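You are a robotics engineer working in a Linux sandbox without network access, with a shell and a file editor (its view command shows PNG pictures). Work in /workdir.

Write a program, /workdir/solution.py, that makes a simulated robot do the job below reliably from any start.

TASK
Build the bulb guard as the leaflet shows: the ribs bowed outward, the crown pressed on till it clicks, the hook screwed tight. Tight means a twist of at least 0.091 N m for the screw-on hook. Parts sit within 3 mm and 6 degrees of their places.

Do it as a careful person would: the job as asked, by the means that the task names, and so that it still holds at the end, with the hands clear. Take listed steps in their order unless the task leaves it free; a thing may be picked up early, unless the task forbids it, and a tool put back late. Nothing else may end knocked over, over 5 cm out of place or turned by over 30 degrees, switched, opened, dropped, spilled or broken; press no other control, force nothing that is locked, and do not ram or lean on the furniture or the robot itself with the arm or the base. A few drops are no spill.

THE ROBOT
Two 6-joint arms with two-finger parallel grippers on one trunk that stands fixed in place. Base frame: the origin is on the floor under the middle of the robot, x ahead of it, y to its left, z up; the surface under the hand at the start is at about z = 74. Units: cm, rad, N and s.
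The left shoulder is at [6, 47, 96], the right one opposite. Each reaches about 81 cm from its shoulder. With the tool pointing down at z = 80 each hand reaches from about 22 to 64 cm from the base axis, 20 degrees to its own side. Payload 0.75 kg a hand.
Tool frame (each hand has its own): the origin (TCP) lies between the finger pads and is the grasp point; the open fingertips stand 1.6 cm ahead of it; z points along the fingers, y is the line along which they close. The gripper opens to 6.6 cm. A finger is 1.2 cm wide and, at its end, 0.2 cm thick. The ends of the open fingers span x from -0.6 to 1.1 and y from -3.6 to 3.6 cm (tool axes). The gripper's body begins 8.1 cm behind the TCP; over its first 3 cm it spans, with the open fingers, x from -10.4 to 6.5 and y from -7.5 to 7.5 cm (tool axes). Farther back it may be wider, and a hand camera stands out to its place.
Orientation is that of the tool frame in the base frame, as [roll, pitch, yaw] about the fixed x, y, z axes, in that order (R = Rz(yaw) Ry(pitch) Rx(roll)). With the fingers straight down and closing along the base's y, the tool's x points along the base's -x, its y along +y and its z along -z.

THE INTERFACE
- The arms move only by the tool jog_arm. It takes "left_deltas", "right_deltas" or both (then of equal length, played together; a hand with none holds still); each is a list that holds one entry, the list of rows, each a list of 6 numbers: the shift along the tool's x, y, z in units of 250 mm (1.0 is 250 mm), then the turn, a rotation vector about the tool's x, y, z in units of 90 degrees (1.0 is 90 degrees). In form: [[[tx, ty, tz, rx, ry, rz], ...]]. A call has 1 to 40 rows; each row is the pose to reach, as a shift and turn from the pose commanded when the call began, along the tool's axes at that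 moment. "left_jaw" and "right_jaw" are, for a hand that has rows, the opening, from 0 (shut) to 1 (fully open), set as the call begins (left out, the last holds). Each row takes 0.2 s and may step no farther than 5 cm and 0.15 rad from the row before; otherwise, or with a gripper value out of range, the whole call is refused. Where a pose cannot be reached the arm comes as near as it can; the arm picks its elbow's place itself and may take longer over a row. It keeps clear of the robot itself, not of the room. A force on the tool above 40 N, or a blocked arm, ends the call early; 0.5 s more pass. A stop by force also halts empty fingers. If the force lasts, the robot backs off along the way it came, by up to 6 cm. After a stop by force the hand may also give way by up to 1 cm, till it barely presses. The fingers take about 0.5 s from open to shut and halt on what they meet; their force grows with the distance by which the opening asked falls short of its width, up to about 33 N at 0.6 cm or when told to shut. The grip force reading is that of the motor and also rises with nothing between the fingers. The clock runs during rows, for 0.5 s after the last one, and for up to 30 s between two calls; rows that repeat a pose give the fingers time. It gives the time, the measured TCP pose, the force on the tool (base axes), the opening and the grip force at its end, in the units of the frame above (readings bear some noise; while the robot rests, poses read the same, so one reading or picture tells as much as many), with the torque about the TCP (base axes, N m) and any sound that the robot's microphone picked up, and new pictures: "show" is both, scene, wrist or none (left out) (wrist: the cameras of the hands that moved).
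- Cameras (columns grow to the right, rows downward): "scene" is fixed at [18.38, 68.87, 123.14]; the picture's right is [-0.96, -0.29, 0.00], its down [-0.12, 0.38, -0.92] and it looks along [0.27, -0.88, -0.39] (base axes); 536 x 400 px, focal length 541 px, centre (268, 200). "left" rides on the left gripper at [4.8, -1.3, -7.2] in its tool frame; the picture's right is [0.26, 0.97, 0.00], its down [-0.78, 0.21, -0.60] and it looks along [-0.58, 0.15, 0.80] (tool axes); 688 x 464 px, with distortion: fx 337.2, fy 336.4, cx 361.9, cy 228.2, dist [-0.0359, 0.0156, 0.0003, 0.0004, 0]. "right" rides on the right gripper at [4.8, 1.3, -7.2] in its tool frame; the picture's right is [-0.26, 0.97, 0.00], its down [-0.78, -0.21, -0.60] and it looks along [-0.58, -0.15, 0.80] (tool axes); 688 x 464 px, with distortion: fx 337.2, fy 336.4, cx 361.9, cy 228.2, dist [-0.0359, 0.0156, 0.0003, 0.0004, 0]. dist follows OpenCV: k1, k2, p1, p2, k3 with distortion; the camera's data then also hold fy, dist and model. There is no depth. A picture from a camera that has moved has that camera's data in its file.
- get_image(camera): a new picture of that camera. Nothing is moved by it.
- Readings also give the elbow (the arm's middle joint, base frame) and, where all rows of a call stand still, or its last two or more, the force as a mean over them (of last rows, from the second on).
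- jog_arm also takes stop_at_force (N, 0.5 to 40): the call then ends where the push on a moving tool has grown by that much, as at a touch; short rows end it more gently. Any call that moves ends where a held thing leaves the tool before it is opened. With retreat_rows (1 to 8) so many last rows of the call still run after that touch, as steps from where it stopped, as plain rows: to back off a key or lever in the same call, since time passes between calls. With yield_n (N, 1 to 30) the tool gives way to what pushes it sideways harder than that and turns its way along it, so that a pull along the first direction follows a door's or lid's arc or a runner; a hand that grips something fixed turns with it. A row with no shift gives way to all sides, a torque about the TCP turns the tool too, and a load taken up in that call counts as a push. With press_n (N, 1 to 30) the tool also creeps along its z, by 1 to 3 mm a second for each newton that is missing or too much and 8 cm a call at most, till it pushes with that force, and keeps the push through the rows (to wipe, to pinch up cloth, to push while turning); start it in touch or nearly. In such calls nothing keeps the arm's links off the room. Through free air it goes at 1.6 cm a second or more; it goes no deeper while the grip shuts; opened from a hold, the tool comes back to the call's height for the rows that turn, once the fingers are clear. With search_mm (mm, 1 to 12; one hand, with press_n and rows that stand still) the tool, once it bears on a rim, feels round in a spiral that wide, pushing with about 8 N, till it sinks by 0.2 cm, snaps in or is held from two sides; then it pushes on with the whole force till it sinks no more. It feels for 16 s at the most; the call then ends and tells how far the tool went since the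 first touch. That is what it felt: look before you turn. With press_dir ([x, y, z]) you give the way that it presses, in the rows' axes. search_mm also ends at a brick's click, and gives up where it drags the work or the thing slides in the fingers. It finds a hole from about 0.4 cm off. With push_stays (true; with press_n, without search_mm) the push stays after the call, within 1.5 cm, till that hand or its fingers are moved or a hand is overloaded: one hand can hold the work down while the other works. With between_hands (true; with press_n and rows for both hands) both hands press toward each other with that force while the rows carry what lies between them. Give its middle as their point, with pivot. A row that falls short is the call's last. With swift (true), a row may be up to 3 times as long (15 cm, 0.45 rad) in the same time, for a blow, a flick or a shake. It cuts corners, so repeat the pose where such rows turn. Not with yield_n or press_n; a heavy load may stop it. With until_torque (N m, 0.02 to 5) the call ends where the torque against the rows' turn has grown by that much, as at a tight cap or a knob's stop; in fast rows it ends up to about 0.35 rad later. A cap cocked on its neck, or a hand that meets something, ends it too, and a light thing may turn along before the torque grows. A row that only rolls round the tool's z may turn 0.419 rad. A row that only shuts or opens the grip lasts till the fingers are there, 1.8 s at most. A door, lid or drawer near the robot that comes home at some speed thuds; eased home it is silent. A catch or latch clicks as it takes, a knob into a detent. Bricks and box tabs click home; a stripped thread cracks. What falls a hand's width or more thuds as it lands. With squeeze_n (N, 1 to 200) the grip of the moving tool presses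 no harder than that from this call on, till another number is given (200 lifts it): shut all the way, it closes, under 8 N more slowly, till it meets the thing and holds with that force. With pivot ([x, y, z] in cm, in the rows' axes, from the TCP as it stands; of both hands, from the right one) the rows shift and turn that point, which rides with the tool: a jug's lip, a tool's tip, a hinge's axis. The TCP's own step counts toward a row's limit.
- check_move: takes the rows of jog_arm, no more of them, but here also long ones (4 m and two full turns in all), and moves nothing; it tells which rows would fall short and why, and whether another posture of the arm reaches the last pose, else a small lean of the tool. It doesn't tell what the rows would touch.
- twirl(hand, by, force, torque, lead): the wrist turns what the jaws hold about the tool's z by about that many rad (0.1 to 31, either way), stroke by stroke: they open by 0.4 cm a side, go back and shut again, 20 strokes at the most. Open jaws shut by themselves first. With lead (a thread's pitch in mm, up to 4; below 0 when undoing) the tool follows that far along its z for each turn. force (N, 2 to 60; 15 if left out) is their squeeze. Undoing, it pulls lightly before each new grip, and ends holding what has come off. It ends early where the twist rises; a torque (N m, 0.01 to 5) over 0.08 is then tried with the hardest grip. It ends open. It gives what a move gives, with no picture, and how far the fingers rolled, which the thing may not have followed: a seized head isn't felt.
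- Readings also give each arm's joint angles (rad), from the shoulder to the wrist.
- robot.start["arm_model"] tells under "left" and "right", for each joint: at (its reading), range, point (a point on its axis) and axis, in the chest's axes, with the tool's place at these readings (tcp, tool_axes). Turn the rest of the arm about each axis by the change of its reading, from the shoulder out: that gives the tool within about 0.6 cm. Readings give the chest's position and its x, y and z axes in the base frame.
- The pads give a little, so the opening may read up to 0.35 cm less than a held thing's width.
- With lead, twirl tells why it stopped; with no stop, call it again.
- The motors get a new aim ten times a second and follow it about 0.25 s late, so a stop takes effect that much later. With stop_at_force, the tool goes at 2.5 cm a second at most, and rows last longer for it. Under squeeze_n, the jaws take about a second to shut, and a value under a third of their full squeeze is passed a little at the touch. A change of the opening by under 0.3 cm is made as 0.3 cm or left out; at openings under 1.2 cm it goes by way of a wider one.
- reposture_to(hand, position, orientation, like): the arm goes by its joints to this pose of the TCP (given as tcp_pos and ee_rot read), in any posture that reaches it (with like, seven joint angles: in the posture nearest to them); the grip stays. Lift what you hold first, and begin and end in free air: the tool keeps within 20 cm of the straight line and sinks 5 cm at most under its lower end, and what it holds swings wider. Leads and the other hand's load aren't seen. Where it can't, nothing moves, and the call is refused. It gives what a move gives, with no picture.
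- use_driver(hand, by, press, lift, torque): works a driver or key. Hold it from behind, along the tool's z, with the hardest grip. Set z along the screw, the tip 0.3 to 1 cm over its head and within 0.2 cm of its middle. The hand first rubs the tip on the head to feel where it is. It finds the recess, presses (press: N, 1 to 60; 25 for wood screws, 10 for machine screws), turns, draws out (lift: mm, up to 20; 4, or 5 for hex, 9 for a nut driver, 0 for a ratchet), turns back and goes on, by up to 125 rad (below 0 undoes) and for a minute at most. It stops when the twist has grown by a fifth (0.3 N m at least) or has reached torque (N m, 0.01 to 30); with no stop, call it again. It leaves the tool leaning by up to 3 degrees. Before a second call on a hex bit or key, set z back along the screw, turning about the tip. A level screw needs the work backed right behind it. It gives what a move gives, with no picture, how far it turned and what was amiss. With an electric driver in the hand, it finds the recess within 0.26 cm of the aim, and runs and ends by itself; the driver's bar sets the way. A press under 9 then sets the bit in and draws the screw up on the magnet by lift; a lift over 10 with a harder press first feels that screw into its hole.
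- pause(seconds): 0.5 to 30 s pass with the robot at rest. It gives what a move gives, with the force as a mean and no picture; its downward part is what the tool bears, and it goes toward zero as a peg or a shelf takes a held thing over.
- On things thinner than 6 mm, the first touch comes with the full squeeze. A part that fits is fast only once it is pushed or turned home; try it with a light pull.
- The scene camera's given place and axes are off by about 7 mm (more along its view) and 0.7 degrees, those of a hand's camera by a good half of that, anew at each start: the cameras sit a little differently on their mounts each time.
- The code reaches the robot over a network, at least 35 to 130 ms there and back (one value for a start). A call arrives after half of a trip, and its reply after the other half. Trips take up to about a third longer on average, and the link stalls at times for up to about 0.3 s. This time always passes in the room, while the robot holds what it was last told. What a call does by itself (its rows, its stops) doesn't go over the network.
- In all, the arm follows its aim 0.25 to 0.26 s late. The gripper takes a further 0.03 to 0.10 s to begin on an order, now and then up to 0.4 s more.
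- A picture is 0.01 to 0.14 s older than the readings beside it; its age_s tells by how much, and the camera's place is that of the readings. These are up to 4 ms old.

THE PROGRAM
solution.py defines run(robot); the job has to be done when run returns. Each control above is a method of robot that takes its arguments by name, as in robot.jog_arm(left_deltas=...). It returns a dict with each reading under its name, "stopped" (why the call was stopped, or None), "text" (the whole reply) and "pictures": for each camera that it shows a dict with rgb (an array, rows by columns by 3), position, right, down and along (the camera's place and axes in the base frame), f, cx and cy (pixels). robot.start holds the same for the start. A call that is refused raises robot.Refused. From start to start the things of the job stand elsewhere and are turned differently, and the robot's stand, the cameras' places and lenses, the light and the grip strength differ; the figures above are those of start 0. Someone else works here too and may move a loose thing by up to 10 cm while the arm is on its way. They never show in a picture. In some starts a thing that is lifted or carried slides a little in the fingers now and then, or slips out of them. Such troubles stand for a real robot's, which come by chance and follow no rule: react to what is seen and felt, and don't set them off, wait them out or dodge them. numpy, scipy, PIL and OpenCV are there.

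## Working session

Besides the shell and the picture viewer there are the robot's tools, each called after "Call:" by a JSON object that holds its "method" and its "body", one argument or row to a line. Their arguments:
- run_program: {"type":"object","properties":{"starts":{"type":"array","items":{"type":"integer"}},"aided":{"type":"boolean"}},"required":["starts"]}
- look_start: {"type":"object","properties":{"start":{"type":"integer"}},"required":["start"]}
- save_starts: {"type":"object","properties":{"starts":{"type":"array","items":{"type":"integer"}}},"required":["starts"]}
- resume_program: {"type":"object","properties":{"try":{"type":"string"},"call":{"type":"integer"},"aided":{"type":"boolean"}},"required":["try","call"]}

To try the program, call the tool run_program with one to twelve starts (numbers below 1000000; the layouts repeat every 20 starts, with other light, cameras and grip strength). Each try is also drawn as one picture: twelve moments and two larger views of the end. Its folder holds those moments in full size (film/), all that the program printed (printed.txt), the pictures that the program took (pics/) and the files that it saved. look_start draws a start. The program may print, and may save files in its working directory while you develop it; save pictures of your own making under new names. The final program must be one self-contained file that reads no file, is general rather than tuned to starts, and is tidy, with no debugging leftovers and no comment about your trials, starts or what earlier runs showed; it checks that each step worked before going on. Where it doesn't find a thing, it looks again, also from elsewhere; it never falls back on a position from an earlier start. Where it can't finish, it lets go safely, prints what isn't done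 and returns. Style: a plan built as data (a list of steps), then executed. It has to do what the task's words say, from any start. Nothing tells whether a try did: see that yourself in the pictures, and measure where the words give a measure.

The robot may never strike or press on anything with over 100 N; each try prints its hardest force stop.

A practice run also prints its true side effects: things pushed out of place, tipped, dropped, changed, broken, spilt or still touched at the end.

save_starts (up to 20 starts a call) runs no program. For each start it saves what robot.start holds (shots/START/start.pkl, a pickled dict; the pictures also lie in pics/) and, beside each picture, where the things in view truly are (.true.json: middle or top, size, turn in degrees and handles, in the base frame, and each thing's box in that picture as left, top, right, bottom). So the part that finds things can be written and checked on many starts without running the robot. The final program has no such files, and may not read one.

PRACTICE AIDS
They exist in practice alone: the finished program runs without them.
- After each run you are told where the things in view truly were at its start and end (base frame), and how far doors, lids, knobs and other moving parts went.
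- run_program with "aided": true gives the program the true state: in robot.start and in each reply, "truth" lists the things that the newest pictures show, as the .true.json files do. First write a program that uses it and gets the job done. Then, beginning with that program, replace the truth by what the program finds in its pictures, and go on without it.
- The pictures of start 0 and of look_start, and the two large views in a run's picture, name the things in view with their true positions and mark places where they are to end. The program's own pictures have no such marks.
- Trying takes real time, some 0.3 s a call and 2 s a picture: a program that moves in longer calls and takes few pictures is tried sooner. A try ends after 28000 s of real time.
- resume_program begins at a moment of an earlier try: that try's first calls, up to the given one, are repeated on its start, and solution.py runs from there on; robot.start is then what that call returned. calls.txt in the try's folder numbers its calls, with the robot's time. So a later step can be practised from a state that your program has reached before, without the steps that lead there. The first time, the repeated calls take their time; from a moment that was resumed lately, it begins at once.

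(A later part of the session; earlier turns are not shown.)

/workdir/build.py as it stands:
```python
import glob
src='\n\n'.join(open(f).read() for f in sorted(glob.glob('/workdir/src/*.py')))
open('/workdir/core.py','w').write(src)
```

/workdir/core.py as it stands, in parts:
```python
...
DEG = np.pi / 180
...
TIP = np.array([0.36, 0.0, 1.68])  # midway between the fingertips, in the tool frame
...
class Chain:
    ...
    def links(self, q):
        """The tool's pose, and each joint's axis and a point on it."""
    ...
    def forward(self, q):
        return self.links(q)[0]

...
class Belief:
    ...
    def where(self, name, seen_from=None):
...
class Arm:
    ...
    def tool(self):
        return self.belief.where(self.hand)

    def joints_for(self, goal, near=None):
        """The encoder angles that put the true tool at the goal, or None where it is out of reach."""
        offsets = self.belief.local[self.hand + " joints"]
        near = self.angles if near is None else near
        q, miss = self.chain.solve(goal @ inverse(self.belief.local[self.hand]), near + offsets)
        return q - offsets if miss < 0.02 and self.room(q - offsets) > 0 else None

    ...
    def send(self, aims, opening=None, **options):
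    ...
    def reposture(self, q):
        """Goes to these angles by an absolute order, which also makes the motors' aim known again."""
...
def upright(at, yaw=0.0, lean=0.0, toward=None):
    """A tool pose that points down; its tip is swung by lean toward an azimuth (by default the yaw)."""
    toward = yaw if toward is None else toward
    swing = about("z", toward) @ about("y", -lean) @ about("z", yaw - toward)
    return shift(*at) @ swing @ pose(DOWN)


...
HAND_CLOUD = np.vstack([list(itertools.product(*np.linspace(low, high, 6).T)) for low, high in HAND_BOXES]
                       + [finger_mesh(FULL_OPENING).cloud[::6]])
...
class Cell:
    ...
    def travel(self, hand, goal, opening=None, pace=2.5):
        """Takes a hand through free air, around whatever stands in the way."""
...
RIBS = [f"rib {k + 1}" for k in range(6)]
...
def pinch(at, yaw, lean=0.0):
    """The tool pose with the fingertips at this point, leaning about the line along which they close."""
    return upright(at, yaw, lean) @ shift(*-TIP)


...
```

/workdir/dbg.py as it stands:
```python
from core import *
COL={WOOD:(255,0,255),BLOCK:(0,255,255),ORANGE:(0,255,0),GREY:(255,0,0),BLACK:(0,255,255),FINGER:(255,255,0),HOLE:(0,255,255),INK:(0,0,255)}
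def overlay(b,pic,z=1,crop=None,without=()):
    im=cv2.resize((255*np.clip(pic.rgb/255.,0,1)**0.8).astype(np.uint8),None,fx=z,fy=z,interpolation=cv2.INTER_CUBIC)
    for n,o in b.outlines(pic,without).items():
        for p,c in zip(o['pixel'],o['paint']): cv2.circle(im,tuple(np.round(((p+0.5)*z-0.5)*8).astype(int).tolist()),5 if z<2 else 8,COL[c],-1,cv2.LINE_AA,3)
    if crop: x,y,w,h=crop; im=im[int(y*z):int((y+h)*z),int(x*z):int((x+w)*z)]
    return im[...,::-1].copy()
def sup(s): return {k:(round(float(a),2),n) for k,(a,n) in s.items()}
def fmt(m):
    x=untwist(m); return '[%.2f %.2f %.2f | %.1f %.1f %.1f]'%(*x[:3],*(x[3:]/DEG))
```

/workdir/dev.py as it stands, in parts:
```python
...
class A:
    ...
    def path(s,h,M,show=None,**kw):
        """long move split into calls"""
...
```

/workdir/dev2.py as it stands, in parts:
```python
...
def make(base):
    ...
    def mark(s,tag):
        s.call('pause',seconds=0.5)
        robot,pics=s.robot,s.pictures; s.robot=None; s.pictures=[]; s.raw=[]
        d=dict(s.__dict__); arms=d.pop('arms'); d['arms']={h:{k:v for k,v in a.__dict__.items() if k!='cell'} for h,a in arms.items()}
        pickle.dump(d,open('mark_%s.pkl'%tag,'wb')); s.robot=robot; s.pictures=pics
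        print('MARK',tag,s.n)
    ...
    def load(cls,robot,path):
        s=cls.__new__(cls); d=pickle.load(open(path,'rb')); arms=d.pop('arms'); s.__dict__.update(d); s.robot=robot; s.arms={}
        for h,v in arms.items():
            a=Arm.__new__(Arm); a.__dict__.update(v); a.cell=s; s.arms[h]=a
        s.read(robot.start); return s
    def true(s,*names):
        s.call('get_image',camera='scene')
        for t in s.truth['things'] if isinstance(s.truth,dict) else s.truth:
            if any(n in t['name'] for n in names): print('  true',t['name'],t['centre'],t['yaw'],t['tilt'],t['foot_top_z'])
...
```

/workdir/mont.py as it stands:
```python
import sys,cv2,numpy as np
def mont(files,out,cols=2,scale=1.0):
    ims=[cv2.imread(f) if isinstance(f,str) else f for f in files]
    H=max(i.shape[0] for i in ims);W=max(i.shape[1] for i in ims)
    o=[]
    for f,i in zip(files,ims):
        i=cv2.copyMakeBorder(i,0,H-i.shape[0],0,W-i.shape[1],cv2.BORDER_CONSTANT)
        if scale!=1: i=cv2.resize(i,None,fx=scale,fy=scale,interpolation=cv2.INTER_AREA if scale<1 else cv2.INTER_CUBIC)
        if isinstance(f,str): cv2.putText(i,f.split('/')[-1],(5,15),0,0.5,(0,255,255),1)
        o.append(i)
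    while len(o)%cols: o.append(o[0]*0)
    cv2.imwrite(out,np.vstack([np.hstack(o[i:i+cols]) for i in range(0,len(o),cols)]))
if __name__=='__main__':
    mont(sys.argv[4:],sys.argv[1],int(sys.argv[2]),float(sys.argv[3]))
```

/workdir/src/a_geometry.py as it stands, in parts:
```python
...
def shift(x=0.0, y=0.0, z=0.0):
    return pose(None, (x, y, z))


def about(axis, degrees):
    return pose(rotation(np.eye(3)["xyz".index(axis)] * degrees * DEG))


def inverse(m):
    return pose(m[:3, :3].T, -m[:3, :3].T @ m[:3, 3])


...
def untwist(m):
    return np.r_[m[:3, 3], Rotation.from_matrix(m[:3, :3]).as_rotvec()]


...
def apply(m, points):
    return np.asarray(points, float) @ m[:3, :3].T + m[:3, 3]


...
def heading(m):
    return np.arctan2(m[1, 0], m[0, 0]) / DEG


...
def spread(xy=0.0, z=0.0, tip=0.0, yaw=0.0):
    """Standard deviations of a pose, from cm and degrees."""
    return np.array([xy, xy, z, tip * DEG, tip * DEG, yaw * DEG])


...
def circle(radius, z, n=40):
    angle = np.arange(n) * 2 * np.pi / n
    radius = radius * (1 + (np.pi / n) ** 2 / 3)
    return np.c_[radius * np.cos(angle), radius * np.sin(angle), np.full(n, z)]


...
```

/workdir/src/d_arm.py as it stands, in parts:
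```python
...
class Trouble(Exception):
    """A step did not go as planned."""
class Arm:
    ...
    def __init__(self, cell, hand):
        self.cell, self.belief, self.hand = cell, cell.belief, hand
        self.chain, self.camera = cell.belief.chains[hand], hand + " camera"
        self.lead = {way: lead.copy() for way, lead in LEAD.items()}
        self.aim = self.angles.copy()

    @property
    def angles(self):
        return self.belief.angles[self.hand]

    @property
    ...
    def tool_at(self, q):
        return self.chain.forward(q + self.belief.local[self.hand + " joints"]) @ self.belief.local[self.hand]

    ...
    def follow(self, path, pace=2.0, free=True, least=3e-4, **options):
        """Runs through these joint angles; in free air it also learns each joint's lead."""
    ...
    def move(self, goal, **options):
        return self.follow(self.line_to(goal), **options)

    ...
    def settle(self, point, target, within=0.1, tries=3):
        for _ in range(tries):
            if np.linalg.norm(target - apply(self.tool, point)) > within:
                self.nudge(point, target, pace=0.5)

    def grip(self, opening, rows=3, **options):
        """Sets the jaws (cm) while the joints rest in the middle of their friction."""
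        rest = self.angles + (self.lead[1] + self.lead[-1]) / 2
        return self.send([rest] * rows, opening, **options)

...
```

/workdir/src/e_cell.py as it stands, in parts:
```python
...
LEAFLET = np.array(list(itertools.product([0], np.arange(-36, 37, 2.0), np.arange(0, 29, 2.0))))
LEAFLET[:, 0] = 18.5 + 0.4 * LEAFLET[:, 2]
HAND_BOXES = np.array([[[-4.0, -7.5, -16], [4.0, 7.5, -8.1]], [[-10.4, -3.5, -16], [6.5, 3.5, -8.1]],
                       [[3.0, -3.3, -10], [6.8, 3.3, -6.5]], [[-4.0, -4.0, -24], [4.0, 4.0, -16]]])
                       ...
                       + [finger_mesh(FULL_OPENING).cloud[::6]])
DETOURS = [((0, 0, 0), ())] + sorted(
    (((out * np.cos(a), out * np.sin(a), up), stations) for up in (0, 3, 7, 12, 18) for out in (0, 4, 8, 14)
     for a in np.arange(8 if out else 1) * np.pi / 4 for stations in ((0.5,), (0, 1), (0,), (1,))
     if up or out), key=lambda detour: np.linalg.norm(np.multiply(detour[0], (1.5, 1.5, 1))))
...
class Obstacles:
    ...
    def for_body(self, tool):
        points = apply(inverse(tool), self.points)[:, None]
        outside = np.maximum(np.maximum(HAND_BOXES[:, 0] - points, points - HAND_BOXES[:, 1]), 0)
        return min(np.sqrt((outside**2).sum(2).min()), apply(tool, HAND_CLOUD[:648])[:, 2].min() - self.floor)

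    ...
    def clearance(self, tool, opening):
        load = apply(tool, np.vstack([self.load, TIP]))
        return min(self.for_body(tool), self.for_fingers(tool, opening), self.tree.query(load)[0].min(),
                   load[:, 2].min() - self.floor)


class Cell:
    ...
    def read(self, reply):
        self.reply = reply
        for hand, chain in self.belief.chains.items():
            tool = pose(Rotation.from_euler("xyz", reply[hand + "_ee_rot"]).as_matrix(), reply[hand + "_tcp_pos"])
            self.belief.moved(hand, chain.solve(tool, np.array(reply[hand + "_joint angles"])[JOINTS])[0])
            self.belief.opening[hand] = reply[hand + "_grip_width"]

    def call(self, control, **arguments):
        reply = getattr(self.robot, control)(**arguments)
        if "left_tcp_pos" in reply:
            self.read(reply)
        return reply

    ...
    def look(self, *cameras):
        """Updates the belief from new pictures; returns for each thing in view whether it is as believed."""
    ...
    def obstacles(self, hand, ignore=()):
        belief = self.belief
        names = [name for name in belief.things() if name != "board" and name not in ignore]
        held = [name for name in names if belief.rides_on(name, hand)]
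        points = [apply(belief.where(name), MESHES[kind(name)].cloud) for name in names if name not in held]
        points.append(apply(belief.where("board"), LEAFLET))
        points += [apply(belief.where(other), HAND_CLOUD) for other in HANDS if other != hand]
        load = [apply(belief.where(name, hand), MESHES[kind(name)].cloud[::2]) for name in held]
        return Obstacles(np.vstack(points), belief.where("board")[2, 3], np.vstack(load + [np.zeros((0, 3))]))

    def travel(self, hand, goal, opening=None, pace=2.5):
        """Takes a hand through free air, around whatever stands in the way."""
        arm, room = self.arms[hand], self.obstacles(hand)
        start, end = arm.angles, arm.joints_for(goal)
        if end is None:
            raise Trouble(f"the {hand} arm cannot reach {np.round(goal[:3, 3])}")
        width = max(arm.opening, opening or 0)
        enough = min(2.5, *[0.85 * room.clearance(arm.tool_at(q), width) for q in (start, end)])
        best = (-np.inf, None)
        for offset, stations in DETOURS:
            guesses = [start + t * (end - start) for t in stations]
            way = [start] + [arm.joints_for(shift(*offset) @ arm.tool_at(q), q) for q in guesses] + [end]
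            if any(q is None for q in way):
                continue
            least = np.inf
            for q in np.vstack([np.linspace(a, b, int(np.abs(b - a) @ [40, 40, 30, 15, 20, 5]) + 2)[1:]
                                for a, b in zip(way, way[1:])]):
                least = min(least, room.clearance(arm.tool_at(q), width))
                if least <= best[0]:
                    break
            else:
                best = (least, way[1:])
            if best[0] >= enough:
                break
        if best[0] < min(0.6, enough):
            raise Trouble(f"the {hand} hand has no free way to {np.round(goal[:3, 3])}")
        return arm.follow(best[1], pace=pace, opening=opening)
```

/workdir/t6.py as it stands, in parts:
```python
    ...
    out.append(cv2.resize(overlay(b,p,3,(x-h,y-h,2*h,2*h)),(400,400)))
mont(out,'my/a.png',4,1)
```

Call:
{"method": "run_program", "body": {
  "starts": [2]
}}

```text
start 2: the program ran to its end; ended at 5 s after 49 calls; force stops 0; side effects: none; picture: runs/029_start2/film.png
truly, at the start (base frame, cm): guard collar middle [43.1, -0.6, 76.9], turned -92.0 degrees; holder bush middle [36.0, 12.6, 77.3], turned -92.0 degrees; curved guard rib middle [39.4, 20.0, 82.9], turned -2.0 degrees; curved guard rib middle [39.6, 26.2, 82.9], turned -2.0 degrees; curved guard rib middle [39.8, 32.4, 82.9], turned -2.0 degrees; curved guard rib middle [37.2, -21.0, 82.9], turned -2.0 degrees; curved guard rib middle [37.0, -27.2, 82.9], turned -2.0 degrees; curved guard rib middle [36.9, -33.4, 82.9], turned -2.0 degrees; guard hoop middle [51.1, 18.1, 76.8], turned -92.0 degrees; guard crown middle [51.1, -17.9, 77.7], turned -92.0 degrees; screw-on hook middle [35.7, -13.0, 78.9], turned -92.0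 degrees; bulb guard jig board middle [43.1, -0.6, 75.6], turned -92.0 degrees; bulb guard leaflet middle [73.3, 5.2, 87.3], turned -93.0 degrees
truly, at the end (base frame, cm): guard collar middle [43.1, -0.6, 76.9], turned -92.0 degrees; holder bush middle [36.0, 12.6, 77.3], turned -92.0 degrees; curved guard rib middle [39.4, 20.0, 82.9], turned -2.0 degrees; curved guard rib middle [39.6, 26.2, 82.9], turned -2.0 degrees; curved guard rib middle [39.8, 32.4, 82.9], turned -2.0 degrees; curved guard rib middle [37.2, -21.0, 82.9], turned -2.0 degrees; curved guard rib middle [37.0, -27.2, 82.9], turned -2.0 degrees; curved guard rib middle [36.9, -33.4, 82.9], turned -2.0 degrees; guard hoop middle [51.1, 18.1, 76.8], turned -92.0 degrees; guard crown middle [51.1, -17.9, 77.7], turned -92.0 degrees; screw-on hook middle [35.7, -13.0, 78.9], turned -92.0 degrees; bulb guard jig board middle [43.1, -0.6, 75.6], turned -92.0 degrees
ure")]
20 86 180 65 -45 none [('4', 'joint 4 at its end (1 is at the shoulder)')]
20 86 90 45 -45 none [('5', 'joint 4 at its end (1 is at the shoulder)')]
20 86 180 30 0 none [('1', 'joint 6 at its end (1 is at the shoulder)')]
20 86 0 -20 0 none []
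20 86 180 0 0 none [('1', 'joint 6 at its end (1 is at the shoulder)')]
20 100 0 0 0 none []
20 100 0 45 0 none []
20 100 0 65 -45 none [('1', "the arm can't take that pose from this posture")]
20 100 180 65 -45 none [('5', 'joint 4 at its end (1 is at the shoulder)')]
20 100 90 45 -45 none [('14', 'joint 6 at its end (1 is at the shoulder)')]
20 100 180 30 0 none [('1', 'joint 6 at its end (1 is at the shoulder)')]
20 100 0 -20 0 none []
20 100 180 0 0 none [('1', 'joint 6 at its end (1 is at the shoulder)')]
8 86 0 0 0 none []
8 86 0 45 0 none []
8 86 0 65 -45 none [('1', "the arm can't take that pose from this posture")]
8 86 180 65 -45 none [('1', 'joint 4 at its end (1 is at the shoulder)')]
8 86 90 45 -45 none [('1', 'joint 6 at its end (1 is at the shoulder)')]
8 86 180 30 0 none [('1', 'joint 6 at its end (1 is at the shoulder)')]
8 86 0 -20 0 none []
8 86 180 0 0 none [('1', 'joint 6 at its end (1 is at the shoulder)')]
8 100 0 0 0 none []
8 100 0 45 0 none []
8 100 0 65 -45 none []
8 100 180 65 -45 none [('1', 'joint 4 at its end (1 is at the shoulder)')]
8 100 90 45 -45 none [('8', 'joint 6 at its end (1 is at the shoulder)')]
8 100 180 30 0 none [('1', 'joint 6 at its end (1 is at the shoulder)')]
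8 100 0 -20 0 none []
8 100 180 0 0 none [('1', 'joint 6 at its end (1 is at the shoulder)')]
-2 86 0 0 0 none []
-2 86 0 45 0 none []
-2 86 0 65 -45 none [('1', 'joint 6 at its end (1 is at the shoulder)')]
-2 86 180 65 -45 none [('1', 'joint 4 at its end (1 is at the shoulder)')]
-2 86 90 45 -45 none [('1', 'joint 6 at its end (1 is at the shoulder)')]
-2 86 180 30 0 none [('1', 'joint 6 at its end (1 is at the shoulder)')]
-2 86 0 -20 0 none [('1', 'the arm is stretched')]
-2 86 180 0 0 none [('1', 'joint 6 at its end (1 is at the shoulder)')]
-2 100 0 0 0 none [('1', 'the arm is stretched')]
-2 100 0 45 0 none []
-2 100 0 65 -45 none []
-2 100 180 65 -45 none [('1', 'joint 6 at its end (1 is at the shoulder)')]
-2 100 90 45 -45 none [('6', 'joint 6 at its end (1 is at the shoulder)')]
-2 100 180 30 0 none [('1', 'joint 6 at its end (1 is at the shoulder)')]
-2 100 0 -20 0 none [('1', 'joint 5 at its end (1 is at the shoulder)')]
-2 100 180 0 0 none [('1', 'joint 6 at its end (1 is at the shoulder)')]
```

```bash
cd /workdir && head -12 runs/029_start2/printed.txt | cut -c1-400; cat > solution.py <<'E'
import sys,re; sys.path.insert(0,'/workdir')
from dev2 import *
def run(robot):
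    w=make(Worker).load(robot,'/workdir/runs/026_start2/mark_turned.pkl'); b=w.belief
    a=w.arms['right']; l=w.arms['left']
    w.travel('left',b.where('rib 2')@pinch((1.5,0,9.6),0,-65)@shift(z=-9),3.0)
    first=True
    for r in ('rib 2',):
      for at,yaw,lean in (((1.5,0,9.6),0,-65),((1.5,0,9.6),0,-80),((1.0,0,4.3),0,-55),((1.0,0,4.3),0,-65),((1.0,0,4.3),0,-75),((-0.3,0,2.5),0,-55)):
        out=[]
        for roll in (0,-1,-2,-3,-4,-5):
            ps=[b.where(r)@pinch(at,yaw,lean)@shift(z=-d) for d in np.arange(9,-4,-1.)]
            qs=[l.joints_for(p) for p in ps]
            o=inverse(l.chain.forward(l.aim))
            rows=[(untwist(o@l.chain.forward(q))/[25,25,25,*[np.pi/2]*3]).tolist() for q in qs]
            rr=[[0,0,0,0,0,max(roll,-2.5*(k+1))/1.5708] for k in range(len(rows))]
            t=robot.check_move(left_deltas=[rows],right_deltas=[rr])['text']
            m=re.findall(r"row (\d+): ([^;]*);",t)
            if m and first: print(t[:700]); first=False
            body=[int(k) for k,t in m if 'body' in t]
            if body:
                p=ps[body[0]-1]; rt=a.tool@about('z',roll/DEG)
                d=cKDTree(apply(rt,HAND_CLOUD[:864])).query(apply(p,HAND_CLOUD[:864]))[0].min()
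                out.append('%d(%.1f)'%(10-body[0],d))
            else: out.append('ok' if not m else m[0][1][:10])
        print(r,at,lean,out)
E
```

```text
every row is in reach
20 86 0 0 0 none []
20 86 0 45 0 none []
20 86 0 65 -45 none [('1', "the arm can't take that pose from this posture")]
20 86 180 65 -45 none [('4', 'joint 4 at its end (1 is at the shoulder)')]
20 86 90 45 -45 none [('5', 'joint 4 at its end (1 is at the shoulder)')]
20 86 180 30 0 none [('1', 'joint 6 at its end (1 is at the shoulder)')]
20 86 0 -20 0 none []
20 86 180 0 0 none [('1', 'joint 6 at its end (1 is at the shoulder)')]
20 100 0 0 0 none []
20 100 0 45 0 none []
20 100 0 65 -45 none [('1', "the arm can't take that pose from this posture")]
```

Call:
{"method": "resume_program", "body": {
  "try": "026_start2",
  "call": 446
}}

```text
start 2: the program ran to its end; ended at 859 s after 38 calls; force stops 0; side effects: guard hook is still touched; picture: runs/030_start2/film.png
truly, at the start (base frame, cm): guard collar middle [43.1, -0.6, 76.9], turned -92.0 degrees; holder bush middle [36.0, 12.6, 77.3], turned -92.0 degrees; curved guard rib middle [39.4, 20.0, 82.9], turned -2.0 degrees; curved guard rib middle [39.6, 26.2, 82.9], turned -2.0 degrees; curved guard rib middle [39.8, 32.4, 82.9], turned -2.0 degrees; curved guard rib middle [37.2, -21.0, 82.9], turned -2.0 degrees; curved guard rib middle [37.0, -27.2, 82.9], turned -2.0 degrees; curved guard rib middle [36.9, -33.4, 82.9], turned -2.0 degrees; guard hoop middle [51.1, 18.1, 76.8], turned -92.0 degrees; guard crown middle [51.1, -17.9, 77.7], turned -92.0 degrees; screw-on hook middle [35.7, -13.0, 78.9], turned -92.0 degrees; bulb guard jig board middle [43.1, -0.6, 75.6], turned -92.0 degrees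; bulb guard leaflet middle [73.3, 5.2, 87.3], turned -93.0 degrees
truly, at the end (base frame, cm): guard collar middle [31.2, 1.8, 76.9], turned -105.0 degrees; holder bush middle [31.2, 1.8, 77.7], turned 15.0 degrees; curved guard rib middle [35.4, 3.0, 83.2], turned 16.0 degrees; curved guard rib middle [32.2, 5.7, 83.3], turned 75.0 degrees; curved guard rib middle [28.1, 4.9, 83.2], turned 136.0 degrees; curved guard rib middle [34.3, -1.2, 83.2], turned -44.0 degrees; curved guard rib middle [30.1, -2.3, 83.2], turned -103.0 degrees; curved guard rib middle [27.0, 0.8, 83.2], turned -166.0 degrees; guard hoop middle [31.2, 2.0, 83.8], turned -136.0 degrees; guard crown middle [31.2, 1.8, 90.8], turned -104.0 degrees; screw-on hook middle [31.2, 1.8, 95.0], turned -83.0 degrees; bulb guard jig board middle [43.1, -0.6, 75.6], turned -92.0 degrees; bulb guard leaflet middle [73.3, 5.2, 87.3], turned -93.0 degrees
rib 2 (1.5, 0, 9.6) -65 ['ok', 'ok', 'ok', 'ok', 'ok', 'ok']
rib 2 (1.5, 0, 9.6) -80 ['ok', 'ok', 'ok', 'ok', 'ok', 'ok']
rib 2 (1.0, 0, 4.3) -55 ['ok', 'ok', 'ok', 'ok', 'ok', 'ok']
rib 2 (1.0, 0, 4.3) -65 ['ok', 'ok', 'ok', 'ok', 'ok', 'ok']
rib 2 (1.0, 0, 4.3) -75 ['ok', 'ok', 'ok', 'ok', 'ok', 'ok']
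rib 2 (-0.3, 0, 2.5) -55 ['ok', 'ok', 'ok', 'ok', 'ok', 'ok']
```

```bash
cd /workdir && cat > solution.py <<'E'
import sys,re; sys.path.insert(0,'/workdir')
from dev2 import *
def run(robot):
    w=make(Worker)(robot); b=w.belief
    w.arms['right'].reposture(w.arms['right'].joints_for(upright((30,-55,109))))
    l=w.arms['left']; l.reposture(l.joints_for(upright((33,15,100)))); rng=np.random.default_rng(0); log=[]
    print(l.chain.limits.T)
    for i in range(400):
        q=rng.uniform([0,0,1,-2.6,0.2,-3],[1.8,1.0,2.6,2.6,2.0,3])
        if i==0: q=np.array([1.3,0.39,2.3,-2.38,0.83,-0.33])
        qs=np.linspace(l.aim,q,31)[1:]; o=inverse(l.chain.forward(l.aim))
        rows=[(untwist(o@l.chain.forward(q))/[25,25,25,*[np.pi/2]*3]).tolist() for q in qs]
        try: t=robot.check_move(left_deltas=[rows])['text']
        except robot.Refused as e: continue
        m=re.findall(r"row (\d+): ([^;]*);",t)
        k=int(m[0][0])-1 if m else len(qs)
        log.append((qs,k,m[0][1] if m else ''))
    pickle.dump((l.chain,log),open('self.pkl','wb'))
    from collections import Counter
    print(Counter(x[2] for x in log),log[0][1:])
E
```

```text
(no output)
```

Call:
{"method": "run_program", "body": {
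  "starts": [2]
}}

```text
start 2: the program ran to its end; ended at 29 s after 402 calls; force stops 0; side effects: none; picture: runs/031_start2/film.png
truly, at the start (base frame, cm): guard collar middle [43.1, -0.6, 76.9], turned -92.0 degrees; holder bush middle [36.0, 12.6, 77.3], turned -92.0 degrees; curved guard rib middle [39.4, 20.0, 82.9], turned -2.0 degrees; curved guard rib middle [39.6, 26.2, 82.9], turned -2.0 degrees; curved guard rib middle [39.8, 32.4, 82.9], turned -2.0 degrees; curved guard rib middle [37.2, -21.0, 82.9], turned -2.0 degrees; curved guard rib middle [37.0, -27.2, 82.9], turned -2.0 degrees; curved guard rib middle [36.9, -33.4, 82.9], turned -2.0 degrees; guard hoop middle [51.1, 18.1, 76.8], turned -92.0 degrees; guard crown middle [51.1, -17.9, 77.7], turned -92.0 degrees; screw-on hook middle [35.7, -13.0, 78.9], turned -92.0 degrees; bulb guard jig board middle [43.1, -0.6, 75.6], turned -92.0 degrees; bulb guard leaflet middle [73.3, 5.2, 87.3], turned -93.0 degrees
truly, at the end (base frame, cm): guard collar middle [43.1, -0.6, 76.9], turned -92.0 degrees; holder bush middle [36.0, 12.6, 77.3], turned -92.0 degrees; curved guard rib middle [39.4, 20.0, 82.9], turned -2.0 degrees; curved guard rib middle [39.6, 26.2, 82.9], turned -2.0 degrees; curved guard rib middle [39.8, 32.4, 82.9], turned -2.0 degrees; curved guard rib middle [37.2, -21.0, 82.9], turned -2.0 degrees; curved guard rib middle [37.0, -27.2, 82.9], turned -2.0 degrees; curved guard rib middle [36.9, -33.4, 82.9], turned -2.0 degrees; guard hoop middle [51.1, 18.1, 76.8], turned -92.0 degrees; guard crown middle [51.1, -17.9, 77.7], turned -92.0 degrees; screw-on hook middle [35.7, -13.0, 78.9], turned -92.0 degrees; bulb guard jig board middle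 [43.1, -0.6, 75.6], turned -92.0 degrees; bulb guard leaflet middle [73.3, 5.2, 87.3], turned -93.0 degrees
[[-3.05 -1.82  0.03 -3.05 -1.83 -3.05]
 [ 3.05  1.22  3.11  3.05  2.2   3.05]]
Counter({'': 252, "the arm would meet the robot's body": 77, 'joint 6 at its end (1 is at the shoulder)': 24, 'joint 4 at its end (1 is at the shoulder)': 18, 'the arm is stretched': 14, 'joint 5 at its end (1 is at the shoulder)': 8, 'joint 2 at its end (1 is at the shoulder)': 5, "the arm can't take that pose from this posture": 2}) (25, 'joint 4 at its end (1 is at the shoulder)')
```

```bash
cd /workdir && cat > t8.py <<'E'
from dev2 import *
ch,log=pickle.load(open('runs/031_start2/self.pkl','rb'))
H=HAND_CLOUD
def feats(q):
    T,ax,p=ch.links(q); h=apply(T,H)
    def seg(a,b):
        t=np.clip((h-a)@(b-a)/((b-a)@(b-a)),0,1); return np.linalg.norm(h-a-t[:,None]*(b-a),axis=1).min()
    return [seg(p[1],p[2]),seg(p[0]-[0,0,15],p[1]),np.linalg.norm(T[:3,3]-p[1]),*p[4],*T[:3,3]]
print(ch.links(np.array([1.3,0.39,2.3,-2.38,0.83,-0.33]))[2])
for qs,k,t in [x for x in log if 'body' in x[2]][:45]: print(k,qs[k],np.round(feats(qs[k]),0))
print(np.round(feats(np.array([1.3,0.39,2.3,-2.38,0.83,-0.33])),0))
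E
python3 t8.py
```

```text
[[  5.99  47.    91.2 ]
 [  5.99  47.    96.  ]
 [ 10.51  30.71 121.48]
 [ 12.85  22.29 103.49]
 [ 14.01  18.08  94.49]
 [ 21.33  11.69  90.57]]
27 [1.09 0.37 2.52 2.33 1.43 0.9 ] [16. 17. 40. 17. 26. 93. 11.  7. 93.]
20 [ 0.87  0.68  2.19 -0.52  1.29 -0.49] [19. 16. 27. 26. 23. 87. 24. 40. 77.]
15 [ 1.32  0.34  1.87 -0.01  1.28  1.32] [ 23.  28.  34.  16.   9. 104.  14.  15.  86.]
29 [1.67 0.97 1.02 1.89 1.97 2.74] [ 17.  44.  54.   1.  -8.  96. -16.  -2. 104.]
17 [1.21 0.63 1.45 0.12 1.17 1.9 ] [ 24.  39.  49.  23.   1. 102.  20.   3.  82.]
22 [ 0.68  0.38  2.3   0.25  0.85 -0.99] [19. 19. 30. 29. 28. 95. 22. 30. 77.]
23 [1.44 0.69 1.95 1.91 1.78 1.37] [21. 30. 46. 11.  9. 89. -7.  3. 96.]
25 [0.93 0.1  2.43 0.32 0.37 1.53] [ 18.  19.  35.  22.  26. 101.  23.  21.  81.]
26 [ 1.18  0.31  2.07 -0.19  1.15  1.65] [ 22.  23.  31.  20.  14. 101.  20.  22.  83.]
21 [ 0.47  0.76  2.07 -0.07  1.6   0.68] [17. 14. 22. 36. 31. 85. 20. 41. 80.]
17 [ 1.42  0.55  1.66 -0.24  1.64 -1.14] [ 22.  29.  34.  13.   3. 101.  15.  16.  86.]
18 [ 1.13  0.57  1.99 -0.59  1.56 -0.73] [20. 23. 29. 22. 13. 93. 26. 30. 84.]
25 [1.43 0.39 2.42 2.14 1.15 1.43] [17. 20. 42. 10. 21. 93. -4.  7. 88.]
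14 [1.26 0.34 1.93 0.52 1.08 1.24] [ 24.  29.  38.  18.  10. 103.   9.  10.  85.]
19 [ 0.93  0.61  2.23 -0.52  0.82 -0.14] [21. 19. 34. 25. 22. 89. 26. 33. 72.]
26 [ 1.25  0.6   1.93 -1.99  0.72  0.49] [23. 32. 55. 18. 10. 93. 34.  1. 84.]
29 [ 0.71  0.99  2.48 -1.81  1.26  1.18] [16. 12. 37. 20. 35. 79. 34. 47. 72.]
16 [ 1.25  0.55  1.57 -0.1   1.58  0.99] [ 22.  33.  37.  21.   3. 103.  19.  13.  86.]
25 [ 1.42  0.68  2.02  1.86  1.65 -1.55] [21. 30. 45. 11. 11. 88. -7.  4. 92.]
26 [0.37 0.55 2.43 1.01 1.91 0.49] [11. 13. 22. 30. 38. 89. 14. 27. 94.]
16 [ 1.38  0.56  1.92  1.14  1.38 -0.11] [24. 30. 41. 13.  8. 95. -5.  9. 87.]
15 [ 1.07  0.4   1.85  0.06  1.22 -0.28] [ 24.  29.  36.  25.  11. 102.  21.  17.  83.]
20 [ 1.16  0.65  1.91 -0.48  1.3   0.53] [23. 26. 35. 22. 11. 91. 25. 25. 77.]
27 [ 1.    0.37  1.96  0.45  0.85 -1.04] [ 23.  30.  41.  27.  15. 101.  21.  11.  82.]
15 [0.99 0.37 1.94 0.42 1.02 1.8 ] [ 23.  29.  39.  27.  15. 102.  20.  13.  83.]
27 [ 1.26  0.47  2.53  1.34  1.68 -1.29] [14. 16. 27. 13. 25. 90. -7. 24. 92.]
24 [ 1.15  0.51  1.92  1.71  0.66 -1.61] [24. 33. 53. 22. 11. 97. 16. -5. 86.]
23 [ 0.29  0.3   2.28 -0.11  1.74 -0.02] [12. 10. 14. 35. 38. 98. 18. 46. 90.]
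17 [ 1.22  0.35  2.04  0.32  1.55 -0.78] [ 19.  22.  25.  19.  13. 100.   8.  23.  87.]
18 [ 1.18  0.35  2.17 -0.23  1.61 -1.53] [15. 15. 20. 19. 16. 98. 17. 33. 87.]
17 [ 0.95  0.44  2.02 -0.1   1.59  0.43] [18. 20. 24. 27. 17. 97. 20. 31. 85.]
20 [ 1.47  0.56  2.17  1.61  1.58 -1.33] [ 20.  27.  39.   9.  14.  91. -10.  11.  91.]
19 [ 1.17  0.44  2.21 -0.28  1.8  -0.05] [13. 11. 16. 19. 17. 94. 16. 36. 89.]
19 [1.48 0.68 1.47 1.09 0.72 1.94] [ 24.  41.  60.  10.  -1.  99.  -0. -12.  86.]
19 [0.82 0.73 2.08 0.42 0.84 1.04] [22. 22. 38. 29. 22. 86. 19. 24. 69.]
25 [ 1.53  0.38  2.2   1.78  0.72 -2.31] [21. 26. 46.  7. 14. 96. -5.  4. 85.]
19 [1.38 0.57 1.69 1.19 0.62 0.95] [24. 39. 56. 14.  3. 99.  6. -8. 85.]
12 [1.18 0.49 1.66 0.46 1.25 1.28] [ 24.  35.  43.  23.   6. 103.  13.   6.  86.]
16 [ 1.29  0.57  1.7  -0.36  1.46  1.09] [22. 31. 37. 18.  4. 99. 22. 16. 83.]
17 [1.08 0.58 1.75 0.05 1.25 1.75] [24. 31. 39. 26.  9. 97. 21. 16. 79.]
16 [ 1.34  0.4   2.05 -0.48  1.51  1.27] [19. 22. 27. 14. 12. 98. 20. 26. 86.]
16 [1.13 0.39 1.95 0.19 0.86 0.86] [ 23.  29.  40.  22.  12. 101.  19.  12.  81.]
22 [ 1.15  0.5   1.93 -0.18  0.64 -0.73] [23. 31. 45. 22. 11. 97. 25. 11. 77.]
22 [ 1.4   0.44  2.03 -0.92  0.79  1.8 ] [23. 29. 43. 12. 11. 97. 24. 10. 81.]
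15 [ 1.2   0.3   1.97  0.68  0.97 -0.92] [ 23.  31.  41.  20.  12. 104.  10.   8.  86.]
[20. 23. 47. 14. 18. 94. 28.  6. 87.]
```

```bash
cd /workdir && cat > t8.py <<'E'
from dev2 import *
ch,log=pickle.load(open('runs/031_start2/self.pkl','rb'))
H=HAND_CLOUD
def cloud(q):
    T,ax,p=ch.links(q); return np.vstack([apply(T,H[::3]),np.linspace(p[2],p[4],12),np.linspace(p[4],T[:3,3],8)])
free=np.vstack([cloud(q) for qs,k,t in log for q in qs[:k:2]])
tree=cKDTree(free)
img=np.full((500,1500,3),255,np.uint8)
def put(P,c,r):
    for p in P:
        for ox,(u,v) in ((0,(p[0]+30,130-p[2])),(500,(p[1]+30,130-p[2])),(1000,(p[0]+30,60-p[1]))):
            cv2.circle(img,(int(ox+u*5),int(v*5)),r,c,-1)
put(free[::40],(200,200,200),1)
for qs,k,t in log:
    if 'body' in t:
        c=cloud(qs[k]); d=tree.query(c)[0]; put(c[d>max(1.5,0.7*d.max())],(0,0,255),2)
put(cloud(np.array([1.3,0.39,2.3,-2.38,0.83,-0.33])),(255,0,0),1)
for ox in (0,500,1000):
    for g in range(0,500,50): cv2.line(img,(ox+g,0),(ox+g,500),(0,200,0),1)
for g in range(0,500,50): cv2.line(img,(0,g),(1500,g),(0,200,0),1); cv2.putText(img,str(130-g//5),(0,g),0,.4,(0,0,0)); cv2.putText(img,str(60-g//5),(1000,g),0,.4,(0,0,0))
for ox in (0,500,1000):
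    for g in range(0,500,50): cv2.putText(img,str(g//5-30),(ox+g,495),0,.4,(0,0,0))
cv2.imwrite('my/a.png',img)
E
python3 t8.py
```

```text
(no output)
```

View /workdir/my/a.png

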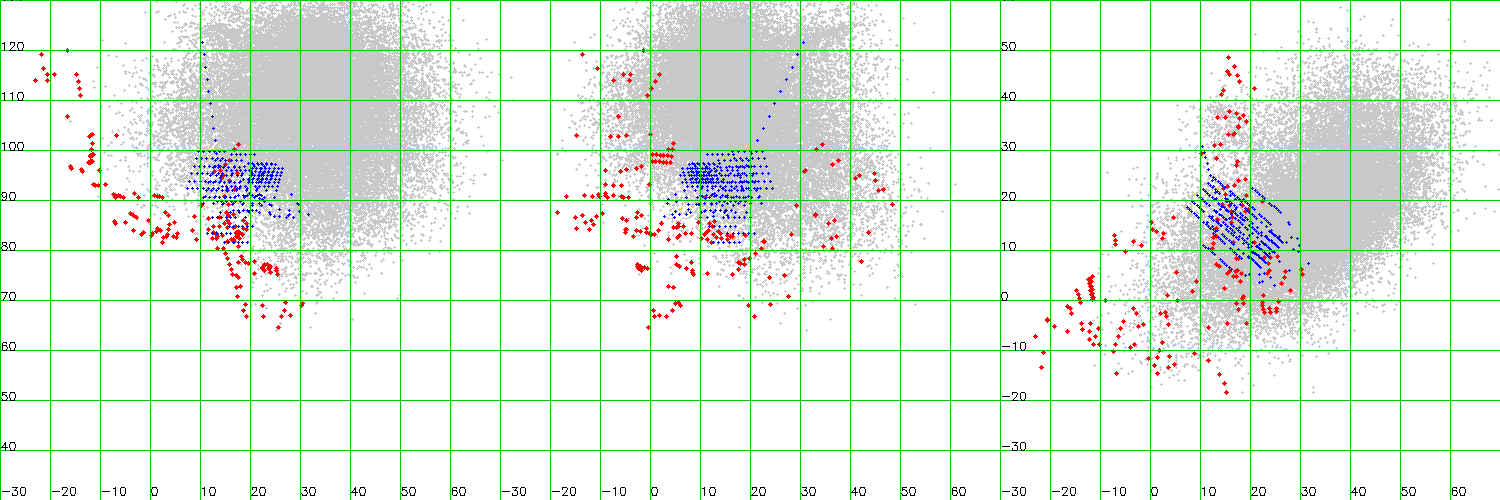

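```bash
cd /workdir && python3 - <<'E'
import re
p='src/e_cell.py'; s=open(p).read()
s=s.replace('''HAND_BOXES = ''','''STAND = np.vstack([list(itertools.product([12, 15, 18], np.arange(-40, 41, 2.0), [78, 81, 83.5]))]
                  + [circle(11.5, z, 30) + (6, y, 0) for y in (47, -47) for z in range(84, 101, 4)])
HAND_BOXES = ''',1)
s=s.replace("points.append(apply(belief.where(\"board\"), LEAFLET))","points += [apply(belief.where(\"board\"), LEAFLET), STAND]")
i=s.index("        width = max(arm.opening, opening or 0)")
s=s[:i]+'''        width = max(arm.opening, opening or 0)
        tight = np.array([0.85 * room.clearance(arm.tool_at(q), width) for q in (start, end)])
        best = (0.0, None)
        for offset, stations in DETOURS:
            guesses = [start + t * (end - start) for t in stations]
            way = [start] + [arm.joints_for(shift(*offset) @ arm.tool_at(q), q) for q in guesses] + [end]
            if any(q is None for q in way):
                continue
            share = np.inf
            for q in np.vstack([np.linspace(a, b, int(np.abs(b - a) @ LEVERS) + 2)[1:] for a, b in zip(way, way[1:])]):
                wanted = np.clip((tight + 0.2 * np.abs(q - [start, end]) @ LEVERS).min(), 0.05, 2.5)
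                share = min(share, room.clearance(arm.tool_at(q), width) / wanted)
                if share <= best[0]:
                    break
            else:
                best = (share, way[1:])
            if best[0] >= 1:
                break
        if best[0] < 0.5:
            raise Trouble(f"the {hand} hand has no free way to {np.round(goal[:3, 3])}")
        return arm.follow(best[1], pace=pace, opening=opening)
'''
s=s.replace("DETOURS = ","LEVERS = np.array([40, 40, 30, 15, 20, 5])\nDETOURS = ",1)
open(p,'w').write(s)
p='src/d_arm.py'; s=open(p).read()
s=s.replace('''            self.aim = self.angles.copy()
        return reply
''','''            self.aim = self.angles.copy()
        elif "short by" in reply["text"]:
            self.reposture(self.angles)
            raise Trouble(f"the {self.hand} arm fell short of its way")
        return reply
''',1)
open(p,'w').write(s)
E
python3 build.py; cat > solution.py <<'E'
import sys; sys.path.insert(0,'/workdir')
from dev2 import *
def run(robot):
    w=make(Worker).load(robot,'/workdir/runs/026_start2/mark_turned.pkl'); b=w.belief
    h='right';a=w.arms[h]; l=w.arms['left']; n='hook'; w.verbose=True
    z=lambda: b.where(h,'crown')[2,3]
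    best=None
    room=w.obstacles('left',RIBS)
    for r in RIBS:
        for lean in (-55,-65):
            g=pinch((1.5,0,9.6),0,lean); t=b.where(r)@g; q=l.joints_for(t); q2=l.joints_for(t@shift(z=-5))
            if q is None or q2 is None: continue
            s=min(l.room(q),l.room(q2),3)+min(room.for_body(t),room.for_body(t@shift(z=-5)),4)
            if best is None or s>best[0]: best=(s,r,g)
    _,r,g=best; print(best[:2])
    w.travel('left',b.where(r)@g@shift(z=-5),3.0); w.look('left')
    l.move(b.where(r)@g@shift(z=-2),pace=1); w.look('left')
    l.move(b.where(r)@g,pace=1); w.look('left'); l.settle(TIP,apply(b.where(r)@g,TIP),0.15)
    l.grip(0,rows=5); print('left opening',l.opening)
    w.restlessness['collar']=spread(.1,.05,.5,yaw=1)
    w.look('left'); w.mark('held'); w.true('hook','crown','collar')
    b.missing.add('hook')
    for i in range(4):
        r=w.call('twirl',hand='right',by=9.4,force=15,torque=0.13,lead=1.4); print(r['text'][:150].replace('\n',' | '))
        print(z(),a.opening,a.angles,r['right_wrist_torque']); w.look('left','right'); w.true('hook','crown','collar')
        if r['stopped']: break
E
```

```text
(no output)
```

Call:
{"method": "resume_program", "body": {
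  "try": "026_start2",
  "call": 446,
  "aided": true
}}

```text
start 2: the program ran to its end; ended at 931 s after 16 calls; force stops 0; side effects: guard rib2 is still touched; guard hook is still touched; picture: runs/032_start2/film.png
truly, at the start (base frame, cm): guard collar middle [43.1, -0.6, 76.9], turned -92.0 degrees; holder bush middle [36.0, 12.6, 77.3], turned -92.0 degrees; curved guard rib middle [39.4, 20.0, 82.9], turned -2.0 degrees; curved guard rib middle [39.6, 26.2, 82.9], turned -2.0 degrees; curved guard rib middle [39.8, 32.4, 82.9], turned -2.0 degrees; curved guard rib middle [37.2, -21.0, 82.9], turned -2.0 degrees; curved guard rib middle [37.0, -27.2, 82.9], turned -2.0 degrees; curved guard rib middle [36.9, -33.4, 82.9], turned -2.0 degrees; guard hoop middle [51.1, 18.1, 76.8], turned -92.0 degrees; guard crown middle [51.1, -17.9, 77.7], turned -92.0 degrees; screw-on hook middle [35.7, -13.0, 78.9], turned -92.0 degrees; bulb guard jig board middle [43.1, -0.6, 75.6], turned -92.0 degrees; bulb guard leaflet middle [73.3, 5.2, 87.3], turned -93.0 degrees
truly, at the end (base frame, cm): guard collar middle [31.2, 1.8, 76.9], turned -106.0 degrees; holder bush middle [31.3, 1.8, 77.7], turned 14.0 degrees; curved guard rib middle [35.5, 2.8, 83.2], turned 14.0 degrees; curved guard rib middle [32.4, 5.7, 83.3], turned 75.0 degrees; curved guard rib middle [28.2, 4.9, 83.2], turned 134.0 degrees; curved guard rib middle [34.2, -1.3, 83.2], turned -46.0 degrees; curved guard rib middle [30.1, -2.3, 83.2], turned -105.0 degrees; curved guard rib middle [27.1, 0.8, 83.2], turned -168.0 degrees; guard hoop middle [31.3, 2.0, 83.8], turned -138.0 degrees; guard crown middle [31.2, 1.7, 90.8], turned -106.0 degrees;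 screw-on hook middle [31.2, 1.7, 95.0], turned -105.0 degrees; bulb guard jig board middle [43.1, -0.6, 75.6], turned -92.0 degrees; bulb guard leaflet middle [73.3, 5.2, 87.3], turned -93.0 degrees
(np.float64(6.572663773046754), 'rib 2')
look 449 ('left',) rib6:36/73
look 451 ('left',) rib6:53/76
look 453 ('left',) rib1:38/85 rib5:0/19 rib6:39/67 collar:57/51
left opening 0.93
look 456 ('left',) rib2:13/45 rib6:30/53 collar:27/44 hoop:54/171 bush:23/56
MARK held 457
  true guard collar [31.2, 1.8, 76.9] -105.0 0 [76.1, 77.7]
  true guard crown [31.2, 1.8, 90.8] -104.0 0 [89.1, 92.4]
  true screw-on hook [31.2, 1.8, 95.0] -83.0 0 [92.2, 97.8]
   call 459 twirl the arm has no room for the strokes {'fingers rolled': 0.401, 'strokes': 3}
time: 925.2 | left_tcp_pos: [33.08, 7.11, 87.11] | left_ee_rot: [3.134, -1.128, -1.838] | left_ft_force: [-0.3, -0.3, 2.2] | left_wrist_torque: [0.0, -0.04, -
5.545940133907436 2.49 [1.07 0.75 0.8  0.05 1.61 3.06] [0.13, -0.12, 0.03]
look 461 ('left', 'right') rib2:0/72 rib6:31/61 collar:56/27 bush:36/25
  true guard collar [31.2, 1.8, 76.9] -106.0 0 [76.1, 77.7]
  true guard crown [31.2, 1.7, 90.8] -106.0 0 [89.1, 92.5]
  true screw-on hook [31.2, 1.7, 95.0] -105.0 0 [92.2, 97.8]
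```

```bash
cd /workdir && python3 mont.py my/a.png 2 0.6 runs/032_start2/o0451_l.jpg runs/032_start2/o0456_l.jpg runs/032_start2/o0461_l.jpg runs/032_start2/o0461_r.jpg; tail -6 runs/032_start2/calls.txt
```

```text
457 882.4 s pause
458 882.5 s get_image
459 925.2 s twirl
460 925.2 s get_image
461 925.3 s get_image
462 931.0 s get_image
```

View /workdir/my/a.png

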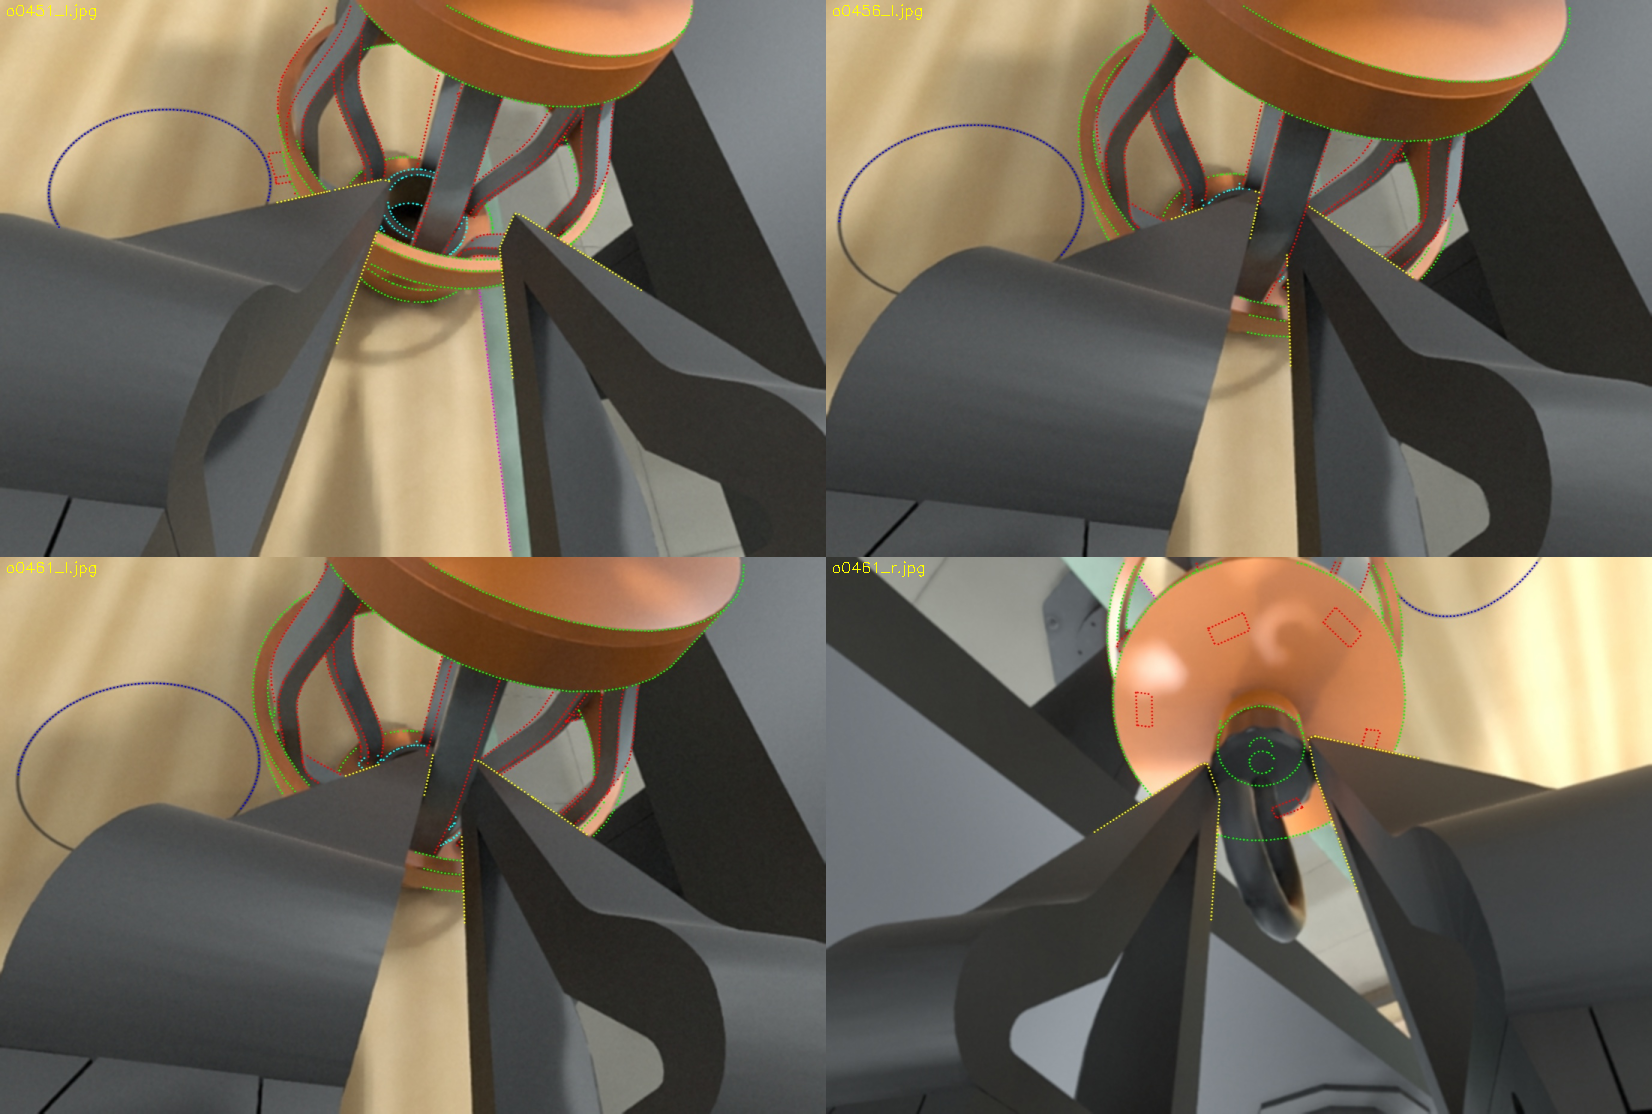

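```bash
cd /workdir && cat > solution.py <<'E'
import sys; sys.path.insert(0,'/workdir')
from dev2 import *
def run(robot):
    w=make(Worker).load(robot,'/workdir/runs/032_start2/mark_held.pkl'); b=w.belief
    h='right';a=w.arms[h]; l=w.arms['left']; n='hook'; w.verbose=False
    b.missing.add('hook')
    for r in RIBS: b.put(r,'collar',about('z',60*round(heading(b.where(r,'collar'))/60))@shift(3,0,.25)@about('y',.7),spread(.03,.03,.3,.5))
    z=lambda: b.where(h,'crown')[2,3]
    R=np.eye(6)[5]
    def roll(by,step,**k): return a.send([a.aim+R*t for t in np.linspace(0,by,int(abs(by)/step)+2)[1:]],**k)
    a.move(shift(z=0.1)@a.tool,free=False)
    for i in range(12):
        a.grip(4.0); roll(-np.pi,.4); w.look('right')
        tcp=apply(b.where('crown'),(0,0,2.53+1.98)); a.settle((0,0,0),tcp,0.15)
        a.grip(0,rows=4); s='%d op %.2f at %s |'%(i,a.opening,b.where(h,'crown')[:3,3])
        for k in range(6):
            r=roll(np.pi/6,.1,until_torque=.1); s+=' %.2f'%r['right_wrist_torque'][2]
            if r['stopped']: break
        print(s,'z %.2f'%z(),a.angles[5]); w.true('hook')
        if r['stopped']: break
    w.mark('tight'); w.true('hook','collar')
    for k in range(25):
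        r=roll(.04,.02); print('%.3f %.3f %s %s'%(a.aim[5],a.angles[5],r['right_wrist_torque'],r['left_ft_force']))
        if k%5==4: w.true('hook','collar')
E
```

```text
(no output)
```

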